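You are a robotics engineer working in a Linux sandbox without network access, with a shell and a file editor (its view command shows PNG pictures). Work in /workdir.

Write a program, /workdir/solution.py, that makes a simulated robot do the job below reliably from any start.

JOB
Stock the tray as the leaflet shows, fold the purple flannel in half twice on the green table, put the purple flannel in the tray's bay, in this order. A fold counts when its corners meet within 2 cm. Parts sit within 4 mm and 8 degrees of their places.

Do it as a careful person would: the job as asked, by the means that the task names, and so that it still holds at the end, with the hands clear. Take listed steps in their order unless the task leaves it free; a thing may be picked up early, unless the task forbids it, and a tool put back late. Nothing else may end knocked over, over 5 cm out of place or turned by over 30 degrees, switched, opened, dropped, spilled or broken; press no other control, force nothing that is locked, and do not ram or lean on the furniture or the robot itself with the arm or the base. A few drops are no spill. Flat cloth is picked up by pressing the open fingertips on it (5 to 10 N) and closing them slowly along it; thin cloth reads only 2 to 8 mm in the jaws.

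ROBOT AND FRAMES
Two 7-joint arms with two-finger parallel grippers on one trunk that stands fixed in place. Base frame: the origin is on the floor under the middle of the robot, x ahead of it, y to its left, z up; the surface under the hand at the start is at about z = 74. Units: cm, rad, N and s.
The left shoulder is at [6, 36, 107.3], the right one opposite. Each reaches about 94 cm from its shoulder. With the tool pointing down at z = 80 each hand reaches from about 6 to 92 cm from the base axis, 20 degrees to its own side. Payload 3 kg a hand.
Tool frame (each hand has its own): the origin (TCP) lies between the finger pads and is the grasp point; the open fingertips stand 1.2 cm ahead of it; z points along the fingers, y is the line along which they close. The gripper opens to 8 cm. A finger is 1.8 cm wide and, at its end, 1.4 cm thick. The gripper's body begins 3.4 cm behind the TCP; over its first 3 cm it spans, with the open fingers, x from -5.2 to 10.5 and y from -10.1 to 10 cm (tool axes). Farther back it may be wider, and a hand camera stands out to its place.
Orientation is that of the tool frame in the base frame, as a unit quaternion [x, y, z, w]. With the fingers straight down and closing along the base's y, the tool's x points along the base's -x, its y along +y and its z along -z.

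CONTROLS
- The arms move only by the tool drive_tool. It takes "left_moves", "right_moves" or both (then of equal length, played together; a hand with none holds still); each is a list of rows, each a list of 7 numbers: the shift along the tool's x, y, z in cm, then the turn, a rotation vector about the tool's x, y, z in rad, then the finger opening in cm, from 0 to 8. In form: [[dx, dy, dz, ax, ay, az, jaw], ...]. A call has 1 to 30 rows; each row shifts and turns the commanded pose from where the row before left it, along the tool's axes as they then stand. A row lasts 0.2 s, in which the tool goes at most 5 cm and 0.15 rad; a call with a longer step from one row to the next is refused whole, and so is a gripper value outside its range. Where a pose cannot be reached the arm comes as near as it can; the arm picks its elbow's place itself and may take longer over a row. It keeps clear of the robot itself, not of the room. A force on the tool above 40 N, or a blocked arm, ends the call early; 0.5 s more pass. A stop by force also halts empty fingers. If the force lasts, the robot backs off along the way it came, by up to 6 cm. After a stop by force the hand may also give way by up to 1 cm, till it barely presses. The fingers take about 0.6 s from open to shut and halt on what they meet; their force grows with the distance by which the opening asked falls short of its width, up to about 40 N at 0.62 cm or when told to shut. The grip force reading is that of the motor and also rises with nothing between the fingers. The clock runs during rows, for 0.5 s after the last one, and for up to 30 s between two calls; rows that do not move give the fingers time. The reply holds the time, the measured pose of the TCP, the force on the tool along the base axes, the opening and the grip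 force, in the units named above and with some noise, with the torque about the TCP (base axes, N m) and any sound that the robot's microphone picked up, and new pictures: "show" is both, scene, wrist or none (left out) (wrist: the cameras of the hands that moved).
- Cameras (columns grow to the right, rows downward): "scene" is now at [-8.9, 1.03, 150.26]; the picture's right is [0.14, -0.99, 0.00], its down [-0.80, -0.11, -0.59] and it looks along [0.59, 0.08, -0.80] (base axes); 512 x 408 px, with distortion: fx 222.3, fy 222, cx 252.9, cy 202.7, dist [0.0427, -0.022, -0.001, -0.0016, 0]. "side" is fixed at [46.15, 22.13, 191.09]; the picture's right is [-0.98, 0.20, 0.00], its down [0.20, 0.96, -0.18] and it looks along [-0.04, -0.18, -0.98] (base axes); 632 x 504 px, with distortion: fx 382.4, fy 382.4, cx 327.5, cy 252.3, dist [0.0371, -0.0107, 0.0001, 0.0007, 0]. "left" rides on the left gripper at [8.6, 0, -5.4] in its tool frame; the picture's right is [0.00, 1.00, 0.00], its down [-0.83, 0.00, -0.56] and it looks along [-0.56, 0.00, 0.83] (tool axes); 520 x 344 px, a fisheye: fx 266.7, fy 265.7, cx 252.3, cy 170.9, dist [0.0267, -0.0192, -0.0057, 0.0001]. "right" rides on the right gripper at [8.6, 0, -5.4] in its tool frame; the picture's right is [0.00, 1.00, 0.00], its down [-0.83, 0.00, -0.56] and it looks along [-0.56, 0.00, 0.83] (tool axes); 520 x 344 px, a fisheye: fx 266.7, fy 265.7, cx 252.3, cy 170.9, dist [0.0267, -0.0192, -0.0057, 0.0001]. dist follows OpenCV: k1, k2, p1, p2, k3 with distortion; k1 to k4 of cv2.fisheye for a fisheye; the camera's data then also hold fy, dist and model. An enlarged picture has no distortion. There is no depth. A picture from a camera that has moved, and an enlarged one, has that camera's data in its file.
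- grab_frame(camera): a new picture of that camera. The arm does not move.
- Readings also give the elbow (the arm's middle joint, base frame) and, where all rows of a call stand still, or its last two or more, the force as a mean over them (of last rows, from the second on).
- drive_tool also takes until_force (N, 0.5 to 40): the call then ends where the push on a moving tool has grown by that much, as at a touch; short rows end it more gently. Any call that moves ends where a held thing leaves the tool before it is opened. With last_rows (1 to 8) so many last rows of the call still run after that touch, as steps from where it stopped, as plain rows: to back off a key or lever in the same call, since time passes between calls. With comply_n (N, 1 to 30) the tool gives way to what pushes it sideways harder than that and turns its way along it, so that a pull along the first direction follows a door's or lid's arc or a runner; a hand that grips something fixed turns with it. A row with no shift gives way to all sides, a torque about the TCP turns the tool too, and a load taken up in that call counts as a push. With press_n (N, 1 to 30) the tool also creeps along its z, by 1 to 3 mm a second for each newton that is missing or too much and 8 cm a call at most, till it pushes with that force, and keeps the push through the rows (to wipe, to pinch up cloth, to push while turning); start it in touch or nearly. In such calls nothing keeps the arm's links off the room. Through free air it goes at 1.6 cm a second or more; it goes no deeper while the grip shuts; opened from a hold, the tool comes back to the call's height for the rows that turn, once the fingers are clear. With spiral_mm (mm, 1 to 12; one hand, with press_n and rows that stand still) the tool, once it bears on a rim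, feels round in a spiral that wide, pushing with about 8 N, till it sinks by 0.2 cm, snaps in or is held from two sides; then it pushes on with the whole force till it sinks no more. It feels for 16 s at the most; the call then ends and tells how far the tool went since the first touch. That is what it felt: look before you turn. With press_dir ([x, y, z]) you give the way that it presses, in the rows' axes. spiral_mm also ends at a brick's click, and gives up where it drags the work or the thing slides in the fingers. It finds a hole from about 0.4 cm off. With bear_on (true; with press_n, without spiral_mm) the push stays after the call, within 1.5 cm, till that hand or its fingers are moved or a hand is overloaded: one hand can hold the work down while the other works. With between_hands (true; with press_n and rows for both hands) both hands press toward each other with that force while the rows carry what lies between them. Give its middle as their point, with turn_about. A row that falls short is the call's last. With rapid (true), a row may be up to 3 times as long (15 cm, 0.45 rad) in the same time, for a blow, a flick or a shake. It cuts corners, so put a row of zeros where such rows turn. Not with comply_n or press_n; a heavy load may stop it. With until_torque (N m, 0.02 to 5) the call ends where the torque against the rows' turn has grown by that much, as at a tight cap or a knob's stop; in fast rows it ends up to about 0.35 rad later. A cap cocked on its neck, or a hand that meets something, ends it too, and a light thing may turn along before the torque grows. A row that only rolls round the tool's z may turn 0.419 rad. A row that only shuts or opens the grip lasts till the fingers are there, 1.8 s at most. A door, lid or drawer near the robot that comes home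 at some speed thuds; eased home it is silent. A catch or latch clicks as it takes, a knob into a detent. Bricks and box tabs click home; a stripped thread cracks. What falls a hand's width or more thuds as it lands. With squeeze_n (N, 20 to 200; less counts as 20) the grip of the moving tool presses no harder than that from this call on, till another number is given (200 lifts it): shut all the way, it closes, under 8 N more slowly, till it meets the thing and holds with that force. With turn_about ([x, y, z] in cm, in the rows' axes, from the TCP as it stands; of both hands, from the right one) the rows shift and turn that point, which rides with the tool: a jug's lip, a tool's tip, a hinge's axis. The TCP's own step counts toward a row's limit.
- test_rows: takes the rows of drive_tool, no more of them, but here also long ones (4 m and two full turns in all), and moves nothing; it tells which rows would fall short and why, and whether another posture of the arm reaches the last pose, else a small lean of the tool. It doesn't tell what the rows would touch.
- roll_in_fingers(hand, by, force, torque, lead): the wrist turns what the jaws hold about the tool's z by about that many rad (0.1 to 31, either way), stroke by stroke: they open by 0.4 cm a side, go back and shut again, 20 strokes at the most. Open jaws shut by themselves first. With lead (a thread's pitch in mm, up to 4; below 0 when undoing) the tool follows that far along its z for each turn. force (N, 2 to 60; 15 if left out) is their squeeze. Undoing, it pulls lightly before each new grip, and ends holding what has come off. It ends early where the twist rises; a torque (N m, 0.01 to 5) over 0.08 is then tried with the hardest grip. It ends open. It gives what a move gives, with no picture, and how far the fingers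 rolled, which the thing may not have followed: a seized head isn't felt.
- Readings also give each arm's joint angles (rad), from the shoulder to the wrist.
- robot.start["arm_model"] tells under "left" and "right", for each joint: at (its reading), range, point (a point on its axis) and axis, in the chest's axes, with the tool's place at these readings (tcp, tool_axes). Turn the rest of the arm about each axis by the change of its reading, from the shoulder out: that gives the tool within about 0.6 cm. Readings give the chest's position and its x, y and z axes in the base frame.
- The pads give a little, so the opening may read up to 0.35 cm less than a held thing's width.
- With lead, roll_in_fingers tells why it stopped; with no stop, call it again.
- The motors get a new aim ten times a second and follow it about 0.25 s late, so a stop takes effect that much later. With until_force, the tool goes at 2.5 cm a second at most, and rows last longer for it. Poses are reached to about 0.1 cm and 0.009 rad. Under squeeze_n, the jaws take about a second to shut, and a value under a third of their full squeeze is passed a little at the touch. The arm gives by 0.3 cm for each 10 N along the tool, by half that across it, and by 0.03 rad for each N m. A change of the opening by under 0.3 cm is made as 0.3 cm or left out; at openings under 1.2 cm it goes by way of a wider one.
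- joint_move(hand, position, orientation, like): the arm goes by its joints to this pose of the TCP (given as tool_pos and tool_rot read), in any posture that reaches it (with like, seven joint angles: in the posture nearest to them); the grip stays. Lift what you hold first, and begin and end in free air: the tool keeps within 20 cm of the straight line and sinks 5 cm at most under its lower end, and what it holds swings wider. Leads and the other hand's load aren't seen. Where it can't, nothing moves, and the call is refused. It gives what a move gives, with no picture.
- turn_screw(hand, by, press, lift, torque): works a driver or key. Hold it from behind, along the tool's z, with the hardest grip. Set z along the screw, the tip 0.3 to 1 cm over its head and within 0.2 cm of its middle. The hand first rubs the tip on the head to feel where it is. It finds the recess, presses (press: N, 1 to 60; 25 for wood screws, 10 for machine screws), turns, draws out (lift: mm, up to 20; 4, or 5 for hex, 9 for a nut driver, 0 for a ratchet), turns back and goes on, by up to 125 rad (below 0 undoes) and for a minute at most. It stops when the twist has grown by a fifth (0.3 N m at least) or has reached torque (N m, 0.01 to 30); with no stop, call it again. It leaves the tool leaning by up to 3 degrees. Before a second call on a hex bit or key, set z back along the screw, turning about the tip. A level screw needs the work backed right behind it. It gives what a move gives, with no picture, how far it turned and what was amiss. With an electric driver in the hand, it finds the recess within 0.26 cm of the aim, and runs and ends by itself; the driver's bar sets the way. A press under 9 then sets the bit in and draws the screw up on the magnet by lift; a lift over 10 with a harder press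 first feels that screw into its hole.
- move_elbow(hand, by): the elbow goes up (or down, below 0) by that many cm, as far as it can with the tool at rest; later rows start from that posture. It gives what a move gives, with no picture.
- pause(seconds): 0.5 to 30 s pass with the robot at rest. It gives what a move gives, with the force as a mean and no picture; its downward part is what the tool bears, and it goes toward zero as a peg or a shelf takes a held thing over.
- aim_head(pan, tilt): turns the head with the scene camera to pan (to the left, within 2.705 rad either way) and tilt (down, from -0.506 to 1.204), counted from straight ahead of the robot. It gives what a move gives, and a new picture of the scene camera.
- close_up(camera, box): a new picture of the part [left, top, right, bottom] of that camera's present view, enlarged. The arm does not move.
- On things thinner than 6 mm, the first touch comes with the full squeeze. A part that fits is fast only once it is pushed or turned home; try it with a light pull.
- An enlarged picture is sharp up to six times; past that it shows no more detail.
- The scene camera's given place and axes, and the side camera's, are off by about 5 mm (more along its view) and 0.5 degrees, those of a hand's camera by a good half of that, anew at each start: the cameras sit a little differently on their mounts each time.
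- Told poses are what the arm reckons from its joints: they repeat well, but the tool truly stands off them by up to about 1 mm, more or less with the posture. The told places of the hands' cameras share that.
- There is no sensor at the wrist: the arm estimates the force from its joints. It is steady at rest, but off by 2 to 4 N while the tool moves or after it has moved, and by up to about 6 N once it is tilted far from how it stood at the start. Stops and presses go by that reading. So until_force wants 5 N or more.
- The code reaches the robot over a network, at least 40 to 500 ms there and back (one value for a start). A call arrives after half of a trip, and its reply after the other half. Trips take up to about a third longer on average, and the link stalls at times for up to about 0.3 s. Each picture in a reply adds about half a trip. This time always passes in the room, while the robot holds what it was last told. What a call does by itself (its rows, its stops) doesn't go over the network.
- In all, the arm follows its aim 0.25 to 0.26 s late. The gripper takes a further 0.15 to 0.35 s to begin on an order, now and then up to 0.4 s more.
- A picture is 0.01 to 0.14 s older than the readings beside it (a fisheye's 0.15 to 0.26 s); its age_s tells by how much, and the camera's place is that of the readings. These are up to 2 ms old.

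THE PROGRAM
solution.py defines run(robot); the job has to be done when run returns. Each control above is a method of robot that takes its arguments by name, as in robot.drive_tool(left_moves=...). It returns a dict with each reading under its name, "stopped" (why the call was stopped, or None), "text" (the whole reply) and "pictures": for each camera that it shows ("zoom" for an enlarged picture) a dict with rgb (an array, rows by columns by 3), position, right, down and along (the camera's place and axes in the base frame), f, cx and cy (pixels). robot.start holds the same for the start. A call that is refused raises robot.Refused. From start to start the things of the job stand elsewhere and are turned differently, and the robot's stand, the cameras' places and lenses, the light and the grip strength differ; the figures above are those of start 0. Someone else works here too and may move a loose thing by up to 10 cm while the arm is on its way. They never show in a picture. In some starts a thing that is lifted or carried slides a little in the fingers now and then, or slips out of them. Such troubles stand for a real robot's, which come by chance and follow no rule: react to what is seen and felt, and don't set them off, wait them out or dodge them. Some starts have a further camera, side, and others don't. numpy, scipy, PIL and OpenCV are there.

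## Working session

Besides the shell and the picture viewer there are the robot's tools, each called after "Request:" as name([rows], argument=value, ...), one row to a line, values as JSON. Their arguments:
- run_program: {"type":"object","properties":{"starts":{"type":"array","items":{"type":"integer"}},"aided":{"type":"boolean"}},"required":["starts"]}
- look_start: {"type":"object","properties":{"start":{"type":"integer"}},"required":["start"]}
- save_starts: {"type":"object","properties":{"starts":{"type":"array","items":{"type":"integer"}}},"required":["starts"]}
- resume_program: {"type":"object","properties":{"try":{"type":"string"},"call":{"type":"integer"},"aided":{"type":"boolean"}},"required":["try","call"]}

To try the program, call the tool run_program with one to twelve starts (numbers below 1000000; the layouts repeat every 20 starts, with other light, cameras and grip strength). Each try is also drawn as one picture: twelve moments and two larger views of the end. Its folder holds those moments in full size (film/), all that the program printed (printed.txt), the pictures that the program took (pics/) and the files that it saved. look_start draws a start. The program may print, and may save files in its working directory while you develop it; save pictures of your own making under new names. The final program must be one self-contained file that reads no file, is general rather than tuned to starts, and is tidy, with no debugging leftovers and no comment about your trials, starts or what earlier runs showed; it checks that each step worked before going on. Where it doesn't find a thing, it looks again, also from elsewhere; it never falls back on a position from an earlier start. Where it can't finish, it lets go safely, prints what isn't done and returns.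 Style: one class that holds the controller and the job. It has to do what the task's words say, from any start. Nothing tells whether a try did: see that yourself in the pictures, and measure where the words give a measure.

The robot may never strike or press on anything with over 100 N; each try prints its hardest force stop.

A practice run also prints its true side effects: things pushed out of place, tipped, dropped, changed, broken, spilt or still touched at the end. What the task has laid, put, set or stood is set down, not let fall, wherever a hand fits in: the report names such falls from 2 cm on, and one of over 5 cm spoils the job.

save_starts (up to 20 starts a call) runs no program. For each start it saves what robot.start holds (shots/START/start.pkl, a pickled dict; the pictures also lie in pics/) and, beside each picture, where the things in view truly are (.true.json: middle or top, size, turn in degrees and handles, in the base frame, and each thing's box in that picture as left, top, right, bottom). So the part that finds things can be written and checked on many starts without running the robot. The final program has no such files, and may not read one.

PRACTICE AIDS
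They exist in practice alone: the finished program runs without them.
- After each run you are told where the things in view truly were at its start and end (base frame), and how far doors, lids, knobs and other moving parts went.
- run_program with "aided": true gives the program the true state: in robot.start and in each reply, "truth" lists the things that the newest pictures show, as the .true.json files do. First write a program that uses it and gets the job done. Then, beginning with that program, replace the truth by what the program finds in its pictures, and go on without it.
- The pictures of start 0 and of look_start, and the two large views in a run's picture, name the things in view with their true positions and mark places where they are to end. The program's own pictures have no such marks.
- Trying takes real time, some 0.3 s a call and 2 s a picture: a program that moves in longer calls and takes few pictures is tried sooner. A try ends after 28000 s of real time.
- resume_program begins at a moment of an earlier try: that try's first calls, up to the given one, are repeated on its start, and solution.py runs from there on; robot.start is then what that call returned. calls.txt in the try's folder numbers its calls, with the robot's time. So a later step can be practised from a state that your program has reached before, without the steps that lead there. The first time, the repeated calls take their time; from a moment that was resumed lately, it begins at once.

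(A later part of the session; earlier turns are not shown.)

```bash
cd /workdir; cat src/d_cloth.py; cat src/a2_cloth.py
```

```text
    # ------------------------------------------------------------ handling the flannel

    def see_flannel(self, hand):
        """The flannel's whole outline, seen from above by the hand; the head looks for it when it is lost."""
        for _ in range(5):
            if self.flannel is None:
                self.survey()
                outline = flannel_outline(self.scene)
                self.flannel = self.tray[:2, 3] + (0, -55) if outline is None else outline.middle
            view = self.look_down(hand, at(self.flannel, TABLE), 44 if self.folds else 53, above=5)
            outline = flannel_outline(view)
            cloth(self, view, 'see')  #DBG
            self.flannel = None if outline is None else outline.middle
            if outline is not None and outline.seen.mean() > 0.97:
                return outline
        raise LookupError('the flannel was not found')

    def holds_flannel(self, *hands):
        return all(self.gap(hand) > 0.12 for hand in hands)

    def hover_over(self, hand, tip, inward, yaw, layers):
        """Brings the open hand over the place of a pinch; returns its view and the outline in it."""
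        self.travel(hand, raised(pinch_pose(tip, inward, yaw, layers), 9), PINCHES[layers][1])
        view = self.look(hand)
        cloth(self, view, 'hover', centre=tip)  #DBG
        return view, flannel_outline(view, TABLE + 0.3 * layers ** 0.5)

    def aim_at_corner(self, hand, corner, yaw):
        """A pinch of the corner as the hand sees it from close by, or None if it isn't there."""
        view, outline = self.hover_over(hand, corner.tip, corner.inward, yaw, 1)
        for near in sorted(outline_corners(outline) if outline else [], key=lambda near: near.flaw):
            if norm(near.tip - corner.tip) < 3 and near.inward @ corner.inward > 0.8:
                return SimpleNamespace(tip=near.tip, inward=near.inward, yaw=yaw, view=view)
        return None

    def pinch(self, aims, layers):
        """Presses the fingers on the flannel's rim and shuts them slowly, the inner one staying where it is."""
        opening = PINCHES[layers][1]
        poses = {hand: pinch_pose(aim.tip, aim.inward, aim.yaw, layers) for hand, aim in aims.items()}
        if not self.drive({hand: [(raised(X, 2), opening)] for hand, X in poses.items()}, step=3, rest=2):
            return False
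        if any(aim.view and flannel_moved(aim.view, self.look(hand), aim.tip) for hand, aim in aims.items()):
            return False
        self.drive({hand: [(X, opening)] for hand, X in poses.items()}, step=0.7)
        log('    press', *[self.reading[hand + '_ft_force'] for hand in aims])  #DBG
        for hand in aims:
            if self.reading[hand + '_ft_force'][2] > 12:
                poses[hand] = raised(poses[hand], 0.45)
        if any(self.reading[hand + '_ft_force'][2] > 12 for hand in aims):
            self.drive({hand: [(X, opening)] for hand, X in poses.items()}, step=0.7)
            log('    eased', *[self.reading[hand + '_ft_force'] for hand in aims])  #DBG
        self.drive({hand: [(pose(at(aims[hand].inward * (opening / 2 - 0.2) * part, 0)) @ X, opening * (1 - part))
                           for part in np.linspace(0, 1, 9)[1:]] for hand, X in poses.items()}, rest=3)
        log('    pinch', layers, *[self.gap(hand) for hand in aims])  #DBG
        if self.holds_flannel(*aims):
            return True
        self.release({hand: aim.inward for hand, aim in aims.items()}, opening)
        return False

    def release(self, inwards, opening, still=1.0, rise=0.0):
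        """Opens slowly with the inner finger about still, so that the rim unrolls outward, and lifts the hands."""
        paths = {}
        for hand, inward in inwards.items():
            steps = [(pose(at(-inward * still * opening / 2, rise) * part) @ self.tool(hand), opening * part)
                     for part in (0.2, 0.4, 0.6, 0.8, 1, 1, 1)]
            paths[hand] = steps + [(raised(steps[-1][0], 9), opening)]
        self.drive(paths, step=3)

    def drag_target(self, corner):
        """A free place far out from the corner, to which the right hand can draw it."""
        places = grid(self.front + np.arange(19, 32, 3), np.arange(self.right + 8, self.tray_side() - 11)).reshape(-1, 2)
        ways = places - corner.tip
        worth = np.minimum(norm(ways, axis=1), 48) * (1.2 - unit(ways) @ corner.inward)
        worth -= 100 * (norm(places - SHOULDERS['right'][:2], axis=1) > 76) + 0.8 * (places[:, 0] - self.front - 19)
        return worth.max(), places[worth.argmax()]

    def tray_side(self):
        """The y of the tray's right side."""
        return apply(self.tray, TRAY_SKIN)[:, 1].min()

    def drag(self, corner, lift):
        """Draws a corner along the table, which pulls the creases out behind it; a lift lets layers fall apart."""
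        target = self.drag_target(corner)[1]
        bend = np.maximum(corner.tip - 9 * corner.inward, (self.front + 9, self.right + 6))
        turn = wrap(heading(bend - target) - heading(corner.inward))
        swing = turn - heading(target - SHOULDERS['right'][:2]) + heading(corner.tip - SHOULDERS['right'][:2])
        yaw = heading(corner.tip - SHOULDERS['right'][:2]) + MID_ROLL['right'] - np.clip(swing, -100, 100) / 2
        aim = self.aim_at_corner('right', corner, yaw)
        self.dragged = corner.tip
        if aim is None or not self.pinch({'right': aim}, 1):
            return
        start, turn = self.tool('right'), turn - swing + np.clip(swing, -100, 100)
        poses = [within_reach('right', at((1 - t) ** 2 * start[:2, 3] + 2 * t * (1 - t) * bend + t ** 2 * target,
                                          TABLE + (3 if t < 1 else 2.4)),
                              yaw_and_lean(start)[0] + turn * min(1.5 * t, 1)) for t in np.linspace(0, 1, 13)]
        if lift:
            poses[:9] = [raised(X, height) for X, height in zip(poses[:1] * 2 + poses[2:9], (8, 34, 32, 28, 23, 18, 13, 8, 4))]
        log('  drag', corner.tip, 'flaw %.1f' % corner.flaw, 'to', target, 'turn %.0f' % turn, 'LIFT' * bool(lift))  #DBG
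        self.move('right', poses, step=2.5)
        inward = self.tool('right')[:2, 1] * np.sign(start[:2, 1] @ aim.inward)
        self.dragged = self.tool('right')[:2, 3] - 3.5 * inward
        self.flannel = self.dragged + 19 * inward
        self.release({'right': inward}, 4.5)

    def take_edge(self, edges):
        """Pinches the ends of the best edge that both hands get at; None if there is none, else whether they hold."""
        obstacles = self.obstacles()
        for edge in edges:
            ends = dict(zip(('right', 'left'), sorted(edge, key=lambda corner: corner.tip @ (-0.2, 1))))
            across = heading(ends['right'].tip - ends['left'].tip)
            yaws = {'left': across, 'right': across + 180}
            if all(self.strain(hand, pinch_pose(end.tip, end.inward, yaws[hand], 1), 4.5, obstacles, 0.6) < np.inf
                   for hand, end in ends.items()):
                aims = {hand: self.aim_at_corner(hand, end, yaws[hand]) for hand, end in ends.items()}
                return all(aims.values()) and self.pinch(aims, 1)
        return None

    def spread_step(self, outline):
        """Folds the flannel if it lies flat. Else drags a corner or, when drags don't help, lifts it by an edge."""
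        corners = outline_corners(outline)
        edges = flannel_edges(outline, corners)
        flat = len(edges) == 4 and outline.area > 0.935 * SIDE ** 2
        self.areas.append(outline.area)
        stuck = len(self.areas) > 2 and outline.area < self.areas[-3] + 70
        smooth, self.laid = flat or self.laid, False
        if smooth or stuck and outline.area > 0.6 * SIDE ** 2:
            held = self.take_edge(sorted(edges, key=lambda edge: smooth and edge[0].inward[0] + edge[1].inward[0] < 0))
            if held:
                self.lay_out(smooth)
            if held is not None:
                return self.park('left')

        def promise(corner):
            again = self.dragged is not None and norm(corner.tip - self.dragged) < 4
            sides = sum(end is corner for edge in edges for end in edge) * (outline.area > 0.6 * SIDE ** 2)
            return self.drag_target(corner)[0] / 25 - corner.flaw - 3 * again + 1.3 * sides + self.random.random()

        for corner in sorted(corners, key=promise, reverse=True):
            if reach_margin('right', pinch_pose(corner.tip, corner.inward, 45, 1)) > 0:
                over = stuck and outline.area < 0.6 * SIDE ** 2
                self.areas = [] if over else self.areas
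                return self.drag(corner, over)

    def carry_edge(self, stages, **options):
        """Moves both hands through stages (middle, yaw of the fold, span, turn of the jaws toward the diagonals)."""
        paths = {hand: [(within_reach(hand, middle + at(side * width / 2 * bearing(yaw + 90), 0),
                                      yaw - side * (90 + turn)), 0.0) for middle, yaw, width, turn in stages]
                 for hand, side in (('left', 1), ('right', -1))}
        return self.drive(paths, **options) and self.holds_flannel('left', 'right')

    def lay_out(self, fold):
        """Lifts the flannel by the two held corners, lays it flat away from the robot and, if asked, folds it back."""
        near, y = max(self.front + 5, 37), self.tray_side() - 5 - SIDE / 2
        left, right = self.tool('left')[:3, 3], self.tool('right')[:3, 3]
        middle, yaw, width = (left + right) / 2, heading(left - right) - 90, norm(left - right)
        turn = wrap(yaw - 90 - yaw_and_lean(self.tool('left'))[0])
        fold = bool(fold and turn > 0)
        top = at(np.maximum((middle[:2] + self.flannel) / 2, (near + 3, -np.inf)), TABLE + 32)
        hang = np.array([near - 1.5, y, TABLE + 32])
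        rising = [(middle + 6 * UP, yaw, width, turn)]
        rising += [(middle + 6 * UP + (top - middle - 6 * UP) * t, yaw * (1 - t / 2), SPAN, turn * (1 - t))
                   for t in (0.25, 0.5, 0.75, 1)]
        rising += [(top + (hang - top) * t, yaw * (1 - t) / 2, SPAN, 0) for t in (0.5, 1)]
        obstacles = self.obstacles()
        laying = [(np.array([near + x, y, TABLE + z]), 0, SPAN, 0)
                  for x, z in ((-1.5, 28.5), (2.5, 25), (13.5, 15), (19, 10), (22, 7.3), (24.5, 5), (27.5, 3.5))
                  if x < 15 or self.strain('left', within_reach('left', (near + x, y + SPAN / 2, TABLE + z), -90),
                                           0, obstacles, 1) < np.inf]
        arc = [(np.array([near + 15.25 + 12.25 * np.cos(t), y, TABLE + 3.3 + 10 * np.sin(t)]), 0, SPAN,
                45 * np.clip(3 * t / np.pi - 0.9, 0, 1)) for t in np.linspace(0, np.pi, 13)[1:9]]
        arc = [stage for stage in arc if stage[0][0] < laying[-1][0][0]]
        self.flannel = np.array([near + 12, y])
        if not (self.carry_edge(rising, step=2.5, rest=8) and self.carry_edge(laying + arc * fold, step=1.8, rest=2)):
            return self.abandon('left', 'right')
        tips = fold and self.lying_corners({'left': (near, y + SIDE / 2), 'right': (near, y - SIDE / 2)})
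        if not tips:
            log('  LAY FLAT', fold)  #DBG
            self.laid = self.carry_edge(arc[::-1] * fold + [laying[-1][:3] + (-45,)], step=1.8, rest=2) and not fold
            return self.release({'left': bearing(-135), 'right': bearing(135)}, 4.5)
        self.finish_fold(tips)

    def finish_fold(self, tips):
        """Lays the two held corners on the two that lie at tips."""
        for back, height in ((2, 2.2), (0, 0)):
            across = unit(tips['left'] - tips['right'])
            along = across[::-1] * (1, -1)
            end = at((tips['left'] + tips['right']) / 2 + (3.9 + back) * along + 0.25 * across, TABLE + 2.8 + height)
            if not self.carry_edge([(end, heading(along), SPAN + 0.6, 45)], step=1.5, rest=2):
                return self.abandon('left', 'right')
            for hand, side in (('left', 1), ('right', -1)) if back else ():
                view = self.look(hand)
                tip = fit_corner(flannel_outline(view), tips[hand], (along, -side * across), (5, 5))
                log('    servo', hand, None if tip is None else tip - tips[hand]); cloth(self, view, 'servo', centre=tips[hand], marks=[] if tip is None else [tip])  #DBG
                tips[hand] = tips[hand] if tip is None else tip
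        log('    end', end, tips)  #DBG
        self.release({'left': unit(along - across), 'right': unit(along + across)}, 4.5)
        self.folds, self.fold_yaw, self.flannel = 1, heading(along), end[:2] + 4.5 * along

    def lying_corners(self, expected):
        """The two corners that lie on the table, if each hand sees its own flat and they are a side apart."""
        tips = {}
        for hand, place in expected.items():
            view = self.look(hand)
            cloth(self, view, 'lying', centre=np.array(place))  #DBG
            outline = flannel_outline(view)
            corners = [corner for corner in (outline_corners(outline) if outline else [])
                       if corner.flaw < 2.8 and norm(corner.tip - place) < 7 and corner.inward[0] > 0.3]
            if not corners:
                return None
            tips[hand] = min(corners, key=lambda corner: corner.flaw).tip
        return tips if abs(norm(tips['left'] - tips['right']) - SIDE) < 1.6 else None

    def abandon(self, *hands):
        """Lays what the hands still hold on the table, drawing it out as it sinks, and lets go."""
        log('  ABANDON', [self.gap(hand) for hand in hands])  #DBG
        holding = [hand for hand in hands if self.holds_flannel(hand)]
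        for hand in set(hands) - set(holding):
            self.park(hand)
        if holding:
            middle = np.mean([self.tool(hand)[:3, 3] for hand in holding], axis=0)
            end = np.array([self.front + 22, self.tray_side() - (22 if len(holding) > 1 else 8), TABLE + 3])
            if holding == ['right']:
                end[1] = self.right + 20
            self.drive({hand: [(within_reach(hand, self.tool(hand)[:3, 3] + end - middle,
                                             yaw_and_lean(self.tool(hand))[0]), 0.0)] for hand in holding}, step=2)
            self.release({hand: np.zeros(2) for hand in holding}, 4.5)
        self.folds, self.flannel = 0, None

    def second_fold(self, box):
        """Takes the right end of the folded flannel by its middle and lays it on the left end."""
        along, across = box.axes
        first, last = (box.middle - box.size[0] / 2 * along + side * box.size[1] / 2 * across for side in (-1, 1))
        yaw = heading(along)
        view, outline = self.hover_over('right', first + SIDE / 4 * along, across, yaw, 2)
        first = outline and fit_corner(outline, first, (along, across), (12, 6))
        if first is None:
            return
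        aim = SimpleNamespace(tip=first + SIDE / 4 * along, inward=across, yaw=yaw, view=view)
        if not self.pinch({'right': aim}, 2):
            return
        start = self.tool('right')[:2, 3]
        end = last + SIDE / 4 * along - 3.3 * across
        poses = [hand_pose(at(start + (end - start) * (1 - np.cos(np.pi * t)) / 2,
                              TABLE + 2.3 + 1.5 * t + 7 * np.sin(np.pi * t)), yaw, (7 - 26 * t) * across)
                 for t in np.linspace(0, 1, 13)[1:]]
        if self.move('right', poses[:-1], step=2, rest=2):
            view = self.look('right')
            found = fit_corner(flannel_outline(view, TABLE + 0.4), last, (along, -across), (8, 5))
            log('    servo', None if found is None else found - last); cloth(self, view, 'servo2', centre=last, marks=[] if found is None else [found])  #DBG
            shift = np.zeros(2) if found is None else found - last
            if self.move('right', [pose(at(shift, 0)) @ poses[-1]], step=1.5, rest=2):
                self.folds, self.flannel = 2, box.middle + SIDE / 4 * across
                log('    end', self.tool('right')[:3, 3], 'first', first, 'last', last + shift)  #DBG
        self.release({'right': -across}, 6, rise=1.0)

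    def put_in_bay(self, box):
        """Takes the packet by the side where its four layers are loose and lays it in the middle of the bay."""
        along, across = box.axes
        yaw, corner = heading(-across), box.middle - box.size[0] / 2 * along + box.size[1] / 2 * across
        self.park('right')
        view, outline = self.hover_over('left', corner - box.size[1] / 2 * across, along, yaw, 4)
        corner = outline and fit_corner(outline, corner, (along, -across), (12, 12))
        if corner is None:
            return
        aim = SimpleNamespace(tip=corner - box.size[1] / 2 * across, inward=along, yaw=yaw, view=view)
        if not self.pinch({'left': aim}, 4):
            return
        start, bay = self.tool('left'), self.tray @ standing(BAY, 0, 0)
        lifted = [pose((0, 0, 3)) @ start, within_reach('left', at(start[:2, 3] + 8 * along, TABLE + 18), yaw)]
        laying = [within_reach('left', apply(bay, (x, 0, z)), heading(-bay[:2, 1]))
                  for x, z in ((7, 18), (7, 13.5), (3, 10), (-2.5, 4.5), (-2.8, 3.5))]
        if self.move('left', lifted + laying[:1], step=2, rest=4) and self.move('left', laying[1:], step=1.5, rest=2):
            self.fold_yaw = heading(bay[:2, 0])
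        self.flannel = self.tool('left')[:2, 3] + 3 * bay[:2, 0]
        self.release({'left': bay[:2, 0]}, 6, still=0.5)

    def in_bay(self, outline):
        inside = apply(inv(self.tray), at(outline.points, 0))[:, :2] - BAY
        return (abs(inside) < 10.6).all()

    def fold_and_store(self):
        """Looks at the flannel and takes the next step that its state calls for, until it lies folded in the bay."""
        self.front, self.right = find_table(self.scene)
        self.calibrate_hand('right', (-3, -9, DECK), ((55, 22, 0), (20, 24, 0), (90, 32, 0), (60, 36, -12)))
        hand = 'right'
        for _ in range(LIMIT):
            outline = self.see_flannel(hand)
            box = flannel_box(outline, self.fold_yaw)
            log('state', self.folds, 't', self.reading['t'], 'area %.0f' % outline.area, box.size, 'fill %.2f' % box.fill)  #DBG
            if self.folds and (abs(box.size - (SIDE / 2 + 0.7, SIDE / self.folds + 0.7)).max() > 2 or box.fill < 0.88):
                self.folds = 0
            if self.folds == 2 and self.in_bay(outline):
                return True
            if self.folds == 2:
                self.put_in_bay(box)
            elif self.folds == 1:
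                self.second_fold(box)
            else:
                self.park('left')
                self.spread_step(outline)
            hand = 'left' if apart(self.tool('right'), PARKED['right'])[0] < 2 and self.folds == 2 else 'right'
        return False


def find_table(view):
    """The x of the table's front edge and the y of its right edge."""
    points = at(grid(np.arange(10, 90, 0.5), np.arange(-120, 0, 0.5)), TABLE)
    top = np.uint8(share(view, 'table', points) + share(view, 'flannel', points) > 0.08)
    top = cv2.morphologyEx(top, cv2.MORPH_OPEN, np.ones((7, 7), np.uint8))
    front = int(np.percentile(top[:, 140:].argmax(0), 30))
    right = int(np.median(top[front + 8:front + 34].argmax(1)))
    return points[front, right, :2]


def flannel_outline(view, z=TABLE + 0.3):
    """The flannel's silhouette on the level z, as points OUTLINE_STEP apart and whether each is a true edge."""
    def largest_patch(xs, ys):
        points = at(grid(xs, ys), z)
        pixels = project(view, points)
        purple = np.uint8(sample(view.colours['flannel'], pixels) * in_picture(view, pixels) > 0.5)
        purple = cv2.morphologyEx(purple, cv2.MORPH_CLOSE, np.ones((3, 3), np.uint8))
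        contours = cv2.findContours(purple, cv2.RETR_EXTERNAL, cv2.CHAIN_APPROX_NONE)[0]
        contour = max(contours, key=cv2.contourArea, default=np.zeros((0, 1, 2), int))[:, 0]
        return points[contour[:, 1], contour[:, 0], :2]

    rough = largest_patch(np.arange(10, 110, 0.5), np.arange(-110, 70, 0.5))
    if len(rough) < 30:
        return None
    edge = largest_patch(*[np.arange(low - 1.5, high + 1.5, 0.08) for low, high in zip(rough.min(0), rough.max(0))])
    edge = gaussian_filter1d(edge, 2, axis=0, mode='wrap')
    area = cv2.contourArea(np.float32(edge), oriented=True)
    edge = edge[::1 if area > 0 else -1]
    points, tangents = trace(edge, int(cv2.arcLength(np.float32(edge), True) / OUTLINE_STEP))
    beside = at(points + 0.4 * tangents[:, ::-1] * (1, -1), z)
    return SimpleNamespace(points=points, tangents=tangents, seen=in_sight(view, beside), area=abs(area),
                           middle=(points.min(0) + points.max(0)) / 2)


def line_through(points):
    """A point of the line that fits the points, its direction along them, and their largest distance from it."""
    middle = points.mean(0)
    way, across = np.linalg.svd(points - middle, full_matrices=False)[2]
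    return middle, way * np.sign(way @ (points[-1] - points[0])), abs((points - middle) @ across).max()


def outline_corners(outline):
    """The outline's corners in its order. A corner of flat, single cloth has a flaw of about 1 or less."""
    points, count = outline.points, len(outline.points)
    before, after = (unit(np.roll(points, way * round(2 / OUTLINE_STEP), axis=0) - points) for way in (1, -1))
    bend = ((before * after).sum(1) + 1) * (after[:, 0] * before[:, 1] > after[:, 1] * before[:, 0])
    corners = []
    for i in np.flatnonzero((bend > 0.35) & (bend == maximum_filter1d(bend, round(4 / OUTLINE_STEP), mode='wrap'))):
        sides = [(i + way * np.arange(round(0.7 / OUTLINE_STEP), round(5 / OUTLINE_STEP))) % count for way in (-1, 1)]
        sides = [side[np.logical_and.accumulate(outline.seen[side])] for side in sides]
        if min(map(len, sides)) * OUTLINE_STEP < 1.2:
            continue
        (a, u, wave_a), (b, v, wave_b) = (line_through(points[side]) for side in sides)
        angle = np.degrees(np.arccos(np.clip(u @ v, -1, 1)))
        if 35 < angle < 140:
            tip = a + u * np.linalg.solve(np.stack([u, -v], 1), b - a)[0]
            blunt = norm(points - tip, axis=1).min()
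            corners.append(SimpleNamespace(
                index=i, tip=tip if blunt < 0.8 else points[i], inward=unit(u + v),
                flaw=abs(angle - 90) / 15 + blunt / 0.5 + (wave_a + wave_b) / 0.5))
    return corners


def flannel_edges(outline, corners):
    """Pairs of corners, best first, that a whole and fairly straight edge of the flannel joins."""
    pairs = []
    for a, b in itertools.permutations(corners, 2):
        length, chord = (b.index - a.index) % len(outline.points) * OUTLINE_STEP, norm(a.tip - b.tip)
        if abs(length - SIDE) < 2.5 and chord > 0.85 * SIDE and max(a.flaw, b.flaw) < 3.5:
            pairs.append((a.flaw + b.flaw + abs(length - SIDE) + (length - chord) / 2, a, b))
    return [pair[1:] for pair in sorted(pairs, key=lambda pair: pair[0])]


def fit_corner(outline, tip, sides, lengths=(9, 9)):
    """Fits a square corner that is expected at tip, its sides along the given directions; None if they don't show."""
    for reach in (2.2, 0.9):
        shift = np.zeros(2)
        for along, across, length in zip(sides, sides[::-1], lengths):
            far, off = (outline.points - tip) @ along, (outline.points - tip) @ across
            side = outline.seen & (far > 0.6) & (far < length) & (abs(off) < reach)
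            side &= (outline.tangents[:, ::-1] * (-1, 1)) @ across > 0.9
            if side.sum() * OUTLINE_STEP < 1.2:
                return None
            shift += np.median(off[side]) * across
        tip = tip + shift
    return tip


def flannel_box(outline, yaw):
    """The rectangle round the outline whose depth runs nearest to yaw, and how well the outline fills it."""
    along = bearing(wrap(cv2.minAreaRect(np.float32(outline.points))[2], yaw, 90))
    axes = np.array([along, along[::-1] * (-1, 1)])
    low, high = np.percentile(outline.points @ axes.T, (3, 97), axis=0)
    return SimpleNamespace(middle=(low + high) / 2 @ axes, axes=axes, size=high - low,
                           fill=outline.area / np.prod(high - low))


def flannel_moved(before, after, near):
    """Whether two views disagree on where the flannel lies about that place."""
    points = at(grid(span(8, 0.4), span(8, 0.4)) + near, TABLE + 0.4)
    seen = in_sight(before, points) & in_sight(after, points)
    changed = (share(before, 'flannel', points) > 0.5) != (share(after, 'flannel', points) > 0.5)
    log('    changed %.2f' % ((changed & seen).sum() / seen.sum()))  #DBG
    return (changed & seen).sum() > 0.13 * seen.sum()
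```

```bash
cd /workdir; cat src/b_plan.py src/e_main.py src/z_debug.py m_exp.py build.py
```

```text
# ---------------------------------------------------------------- the robot's reach and grasps

SHOULDERS = {'left': np.array([6, 36, 107.3]), 'right': np.array([6, -36, 107.3])}
MID_ROLL = {'left': -45, 'right': 45}
PARKED = {'left': hand_pose((35, 65, 112), 0), 'right': hand_pose((35, -65, 112), 0)}
OVER_PARTS = TABLE + 10
UPRIGHT = 8
HOVER = pose((0, 0, -7.5))
NUDGES = ((0, 0), (-0.13, 0), (0.13, 0), (0, 0), (0, 0.13), (0, -0.13), (-0.26, 0), (0.26, 0), (0, 0),
          (-0.15, 0.2), (-0.15, -0.2), (0.15, 0.2), (0.15, -0.2))


def wrist_roll(hand, X):
    """The hand's yaw, counted from the direction of the arm, within the last joint's range."""
    return wrap(yaw_and_lean(X)[0] - heading(X[:3, 3] - SHOULDERS[hand]), MID_ROLL[hand])


def reach_margin(hand, X):
    """How far the pose, and the way up from it, lie within the arm's reach; below zero if they don't."""
    arm = X[:3, 3] - 20.7 * X[:3, 2] - SHOULDERS[hand]
    wrist = arm - 8.8 * unit(np.cross(X[:3, 2], np.cross(UP, arm)))
    return min(norm((*wrist[:2], max(wrist[2], 0))) - 22, 70.3 - norm(wrist),
               (150 - abs(wrist_roll(hand, X) - MID_ROLL[hand])) / 5)


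def corners_of(boxes):
    return np.vstack([apply(X, list(itertools.product(*zip(low, high)))) for X, low, high in boxes])


def route(hand, start, end, height):
    """Poses from start to end: up to the height, round the shoulder with the wrist in its range, and down."""
    shoulder = SHOULDERS[hand][:2]
    ends = [np.array([norm(X[:2, 3] - shoulder), heading(X[:2, 3] - shoulder), max(X[2, 3], height),
                      wrist_roll(hand, X), *yaw_and_lean(X)[1]]) for X in (start, end)]
    count = int(max(apart(start, end)[0] / 4.2, abs(ends[1][1] + ends[1][3] - ends[0][1] - ends[0][3]) / 8)) + 2
    return [hand_pose(at(shoulder + radius * bearing(azimuth), z), azimuth + roll, lean)
            for radius, azimuth, z, roll, *lean in np.linspace(*ends, count)] + [end]


def grasp_family(point, yaws, width, opening, pitches, final=False):
    """Grasps as poses of the tool in the part's frame. Only final ones may take the part to its place."""
    return [SimpleNamespace(width=width, opening=opening, pitch=pitch, final=final and pitch == 0,
                            pose=hand_pose(point, yaw, pitch * bearing(yaw)) @ pose((0, 0, -0.4 * (abs(pitch) > 60))))
            for yaw in yaws for pitch in pitches]


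def hand_at(X, grasp):
    """The hand's pose for a grasp of the part at X. The jaws stay level and right a leaning part as they shut."""
    Y = X @ grasp.pose
    return Y @ pose(turn=(-np.degrees(np.arctan(Y[2, 1] / (Y[2, 2] - 1e-9))), 0, 0))


PITCHES = (0, -22, 22, 35, -68, -78, -90, 90)
GRASPS = {
    **dict.fromkeys(BOTTLES, grasp_family((0, 0, 5.3), range(0, 360, 10), 2.62, 4.2, PITCHES, True)),
    'tumbler': grasp_family((0, 0, 6.5), range(0, 360, 15), 5.2, 7.0, PITCHES, True),
    'dish': (grasp_family((-3.57, 0, 2.15), (90, -90), 0.25, 2.2, (0,), True)
             + grasp_family((3.57, 0, 2.15), (90, -90), 0.25, 2.2, (0,), True)
             + grasp_family((-3.57, 0, 2.3), (90, -90), 0.25, 2.2, (-22, 22))
             + grasp_family((3.57, 0, 2.3), (90, -90), 0.25, 2.2, (-22, 22))
             + grasp_family((0, 0, 1.8), (0, 180), 4.95, 6.6, PITCHES[:4])),
    'soap': (grasp_family((0, 0, 2.9), (0, 180), 3.52, 5.2, (0,), True)
             + grasp_family((0, 0, 1.8), (0, 180), 3.52, 5.2, PITCHES[:4])
             + grasp_family((0, 0, 1.8), (90, -90), 5.52, 7.2, PITCHES[:4])
             + grasp_family((0, 0, 1.2), (90, -90), 5.52, 7.2, (-68, -78, 55))),
}

# By the number of layers: how far in from the rim the inner finger lands, the opening, the roll and the TCP's height.
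PINCHES = {1: (4.0, 4.5, 0, TABLE + 1.35), 2: (4.0, 4.7, 7, TABLE + 1.55), 4: (5.5, 6.3, 12, TABLE + 2.02)}
SPAN = 25.0


def pinch_pose(tip, inward, yaw, layers):
    """The pose in which the open fingers straddle the flannel's rim; they close along inward, looking about yaw."""
    bite, opening, roll, z = PINCHES[layers]
    return hand_pose(at(tip + (bite - opening / 2) * inward, z), wrap(heading(inward) + 90, yaw, 180), roll * inward)


def within_reach(hand, place, yaw, lean=(0, 0)):
    """The hand's pose there, leaning from or toward the shoulder as far as its reach needs."""
    outward = unit(np.array(place[:2]) - SHOULDERS[hand][:2])
    poses = [hand_pose(place, yaw, lean + extra * outward) for extra in sorted(range(-24, 29, 4), key=abs)]
    return max(poses, key=lambda X: min(reach_margin(hand, X), 1.5))

    def do(self):
        self.stock_tray()
        self.park()
        self.look('scene'); final(self)  #DBG


def run(robot):
    WelcomeTrayJob(robot).do()


import pickle, os
np.set_printoptions(precision=2, suppress=True, linewidth=200)
LOG = open('log.txt', 'w'); TRUTH = {}; COUNT = [0]
NM = {'yellow': 'little yellow bottle', 'black': 'little black bottle', 'pink': 'little pink bottle', 'green': 'little green bottle', 'tumbler': 'blue tumbler', 'dish': 'soap dish', 'soap': 'guest soap', 'tray': 'welcome tray', 'cloth': 'purple flannel'}
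def log(*a): print(*a, file=LOG, flush=True)
def note(job, reply):
    for t in reply.get('truth', []): TRUTH[t['name']] = t
def err(name, X):
    t = TRUTH.get(NM[name])
    if t is None or X is None: return '' if X is None else 'at %s' % X[:3, 3]
    m = apply(X, (0, 0, 1.4) if name == 'tray' else SHAPES[name].middle)
    a = heading(X[:, 0]) - t['yaw'] + (90 if name in BOTTLES else -90)
    return 'E%s y%.0f t%.0f/%d' % (m - t['centre'], 0 if name == 'tumbler' else wrap(a, 0, 360 if name in BOTTLES else 180), tilt_of(X), t['tilt'])
def dev(A, B):
    D = A @ inv(B); return '%s%s' % (D[:3, 3], np.degrees(Rotation.from_matrix(D[:3, :3]).as_rotvec()).round(0))
def dump(job, view, name, X, **more):
    COUNT[0] += 1; pic = dict(view.picture); pic['rgb'] = cv2.imencode('.png', view.rgb)[1]
    log('      #%d' % COUNT[0]) if False else None
    pickle.dump(dict(picture=pic, mount=view.mount.copy(), boxes=view.boxes, name=name, X=X, parts=dict(job.parts), tray=job.tray, tool={h: job.tool(h) for h in SHOULDERS}, truth=dict(TRUTH), line=LOG.tell(), **more), open('d%03d.pkl' % COUNT[0], 'wb'))
def final(job):
    tr = TRUTH.get('welcome tray')
    if tr is None: return
    X = standing(tr['centre'], tr['yaw'] + 90)
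    for n in SHAPES:
        t = TRUTH[NM[n]]; g = X @ inv(job.tray) @ job.goal(n)
        log('FINAL', n, apply(inv(g), t['centre']) - SHAPES[n].middle, 'yaw', t['yaw'] - tr['yaw'], 'tilt', t['tilt'])
_run = run
def run(robot):
    import traceback
    try: _run(robot)
    except Exception:
        log(traceback.format_exc()[-900:]); print('EXC')
LIMIT = 10
def cloth(job, view, tag, **more):
    t = TRUTH.get('purple flannel'); s = ''
    if t:
        C = np.array(t['own_corners']); s = 'open %s own %s' % (t.get('lies_open'), C.tolist())
        if tag == 'see' and job.folds:
            D = norm(C[:, None, :2] - C[None, :, :2], axis=-1)
            s += ' GAP %.2f' % (D.max() if job.folds == 2 else np.sort(D, axis=1)[:, 1].max())
    log('  ' + tag, s); dump(job, view, 'cloth', None, **more)

    def truth(self, hand='right'):
        view = self.look(hand); cloth(self, view, 'exp')
        return np.array(TRUTH['purple flannel']['own_corners'])

    def exp_finish(self, tips):
        rng = self.rng; self.cycle += 1; last = self.cycle >= 7
        h, span_, roll, mode = rng.choice([2.1, 2.8, 3.5]), rng.choice([24.2, 24.9, 25.6]), rng.choice([-15, 0, 20]), rng.choice(list('ACDE'))
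        if last: h, span_, roll, mode = 2.8, 24.9, 0, 'A'
        under = 0 if last else 6.5
        across = unit(tips['left'] - tips['right']); along = across[::-1] * (1, -1)
        mid = (tips['left'] + tips['right']) / 2 + (2.9 + under) * along + 0.7 * across
        inward = {'left': unit(along - across), 'right': unit(along + across)}
        def poses(back, up): return {hand: [(within_reach(hand, at(mid + back * along + side * span_ / 2 * across, TABLE + h + up), heading(along) - side * 135, -roll * inward[hand]), 0.0)] for hand, side in (('left', 1), ('right', -1))}
        self.drive(poses(2, 2.2), step=1.5, rest=2)
        A = self.truth()
        self.drive(poses(0, 0), step=1.5, rest=2)
        B = self.truth(); T = {hand: self.tool(hand) for hand in inward}; gaps = [self.gap(hand) for hand in inward]
        def go(steps, **k): self.drive({hand: [(pose(at(-inward[hand] * out, up)) @ T[hand], op) for out, up, op in steps] for hand in inward}, step=3, **k)
        if mode == 'A':
            go([(0, 0, 1.4)] * 3); go([(o / 2 - 0.7, 0, o) for o in (2, 2.6, 3.2, 3.8, 4.4, 5, 5, 5)] + [(1.8, 9, 5)])
        elif mode == 'C':
            go([(0, 0, o) for o in (1.4, 1.4, 1.4, 2, 3, 4, 5, 6, 7, 7, 7, 7)] + [(0, 9, 7)])
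        elif mode == 'D':
            go([(0, 0, 7.5)] * 3); go([(0, 9, 7.5)])
        else:
            go([(0, 0, 1.4)] * 3); go([(0, 0.4 * i, 1.4 + i) for i in range(1, 7)] + [(0, 2.4, 7.4)] * 2 + [(0, 9, 7.4)])
        E = self.truth()
        out = []
        for hand, side in (('left', 1), ('right', -1)):
            p = T[hand][:3, 3]; t = norm(A - p - at(2 * along, 2.2), axis=1).argmin(); b = norm(A[:, :2] - tips[hand], axis=1) + 99 * (np.arange(4) == t); b = b.argmin()
            M = np.array([[*along, 0], [*(side * across), 0], [0, 0, 1]])
            out += [*(M @ (B[t] - p)), *(M @ (E[t] - p))[:2], E[t, 2] - TABLE, *(M @ (E[b] - A[b]))[:2], *(M @ (A[b] - at(tips[hand], 0)))[:2]]
            self.free[hand] = b
        log('REL', mode, h, span_, roll, int(last), *gaps, *np.round(out, 2))
        self.folds, self.fold_yaw, self.flannel = 1, heading(along), mid + 4.5 * along
        self.E = E

    def exp_carry(self, k):
        rng = self.rng
        outline = self.see_flannel('left'); C = np.array(TRUTH['purple flannel']['own_corners'])
        box = flannel_box(outline, self.fold_yaw); along, across = box.axes
        if abs(box.size - 16).max() > 3: return False
        corner = box.middle - box.size[0] / 2 * along + box.size[1] / 2 * across
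        mode = rng.choice(['corner', 'corner', 'near', 'loose']); bite = rng.choice([5.5, 6.5]) if mode == 'corner' else 5.5; rise = rng.choice([0, 1.2])
        tip, inward = {'corner': (corner, unit(along - across)), 'near': (corner - 3 * across, along), 'loose': (corner + 3 * along, -across)}[mode]
        PINCHES[4] = (bite, bite + 0.8, 12, TABLE + 2.02 + (bite - 5.5) * 0.1)
        yaw = heading(inward) - 90 if mode != 'loose' else heading(along)
        view, _ = self.hover_over('left', tip, inward, yaw, 4)
        if not self.pinch({'left': SimpleNamespace(tip=tip, inward=inward, yaw=yaw, view=view)}, 4): return True
        start = self.tool('left'); gap = self.gap('left'); p0 = start[:2, 3]
        far = corner + 15.5 * (along - across); way = unit(far - p0); L = norm(far - p0)
        turn = -heading(along); R = pose(turn=(0, 0, turn))[:2, :2]
        goal = (self.tray[:2, 3] + BAY + (-7.8, 7.8) if k == 4 else self.home) + R @ (p0 - corner); way2 = R @ way; zf = 0.6 * (k == 4)
        yaw = yaw_and_lean(start)[0]
        lifted = [raised(start, 2), within_reach('left', at(p0 + 0.35 * L * way, TABLE + 0.6 * L), yaw), within_reach('left', at(p0 + 0.8 * L * way, TABLE + L + 6), yaw)]
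        laying = [within_reach('left', at(goal + x * L * way2, TABLE + zf + z), yaw + turn) for x, z in ((1, L + 6), (1, L + 1.5), (0.6, 0.68 * L + 1.5), (0.25, 0.35 * L + 1.5), (0, 3.6))]
        self.move('left', lifted + laying[:1], step=2, rest=4); H = self.truth('left') - self.tool('left')[:3, 3]
        self.move('left', laying[1:], step=1.5, rest=2); f = self.reading['left_ft_force']
        self.grip('left', 2.0)
        self.release({'left': R @ inward}, 6.5, still=0.7, rise=rise + 0.6 * (k == 4))
        E = self.truth('left')
        def spread(C): return norm(C[:, None, :2] - C[None, :, :2], axis=-1).max()
        o = np.argsort(C[:, 2])
        log('CARRY', k, mode, bite, rise, 'gap', gap, 'before %.2f hang %.2f after %.2f' % (spread(C), norm(H[:, None] - H[None], axis=-1).max(), spread(E)), 'land', E[:, :2].mean(0) - (goal - R @ (p0 - corner)), 'moves', *((E - E.mean(0))[o, :2] - (C - C.mean(0))[o, :2] @ R.T).round(1), 'F', f[2])
        self.fold_yaw = 0; self.flannel = goal + 5 * way2
        return True

    def do(self):
        self.set_up(); self.stock_tray(); self.park(); self.scene = self.look('scene'); final(self)
        self.rng = np.random.default_rng(int(self.scene.rgb.sum())); self.cycle = 0; self.free = {}
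        self.finish_fold = self.exp_finish
        self.front, self.right = find_table(self.scene)
        self.calibrate_hand('right', (-3, -9, DECK), ((55, 22, 0), (20, 24, 0), (90, 32, 0), (60, 36, -12)))
        for _ in range(20):
            if self.reading['t'] > 850: return
            if self.cycle >= 7 and self.folds: break
            if self.folds:
                E = self.E; self.folds = 0; aims = {}
                across = unit(E[self.free['left'], :2] - E[self.free['right'], :2]); along = across[::-1] * (1, -1)
                for hand, side in (('left', 1), ('right', -1)):
                    inward = unit(along - side * across)
                    aims[hand] = SimpleNamespace(tip=E[self.free[hand], :2] - 0.3 * inward, inward=inward, yaw=heading(-side * across), view=None)
                self.drive({h: [(raised(pinch_pose(a.tip, a.inward, a.yaw, 1), 8), 4.5)] for h, a in aims.items()})
                if self.pinch(aims, 1): self.lay_out(True)
                if not self.folds: self.park('left')
                continue
            self.park('left'); outline = self.see_flannel('right')
            log('state', self.folds, 't', self.reading['t'], 'area %.0f' % outline.area)
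            self.spread_step(outline)
            if self.folds:
                self.travel('left', within_reach('left', at(self.E[self.free['left']], TABLE + 14), -135), 4.5)
        self.park('left')
        self.second_fold(flannel_box(self.see_flannel('right'), self.fold_yaw))
        self.park('right'); self.home = np.array([max(self.front + 6, 38), self.tray_side() - 6])
        for k in range(5):
            if self.folds != 2 or not self.exp_carry(k): break
        self.see_flannel('left')


def run(robot):
    WelcomeTrayJob(robot).do()
import sys,re,glob
final='final' in sys.argv; main=[a for a in sys.argv[1:] if a.endswith('.py')]
F=['src/a_vision.py','src/a2_cloth.py','src/b_plan.py','src/c_job.py','src/d_cloth.py',main[0] if main else 'src/e_main.py']+([] if final else ['src/z_debug.py'])
import os
s=''.join(open(f).read() for f in F if os.path.exists(f))
if final: s=''.join(l for l in s.splitlines(True) if '#DBG' not in l)
open('solution.py','w').write(s);compile(s,'solution.py','exec');print(len(s.splitlines()),'lines')
```

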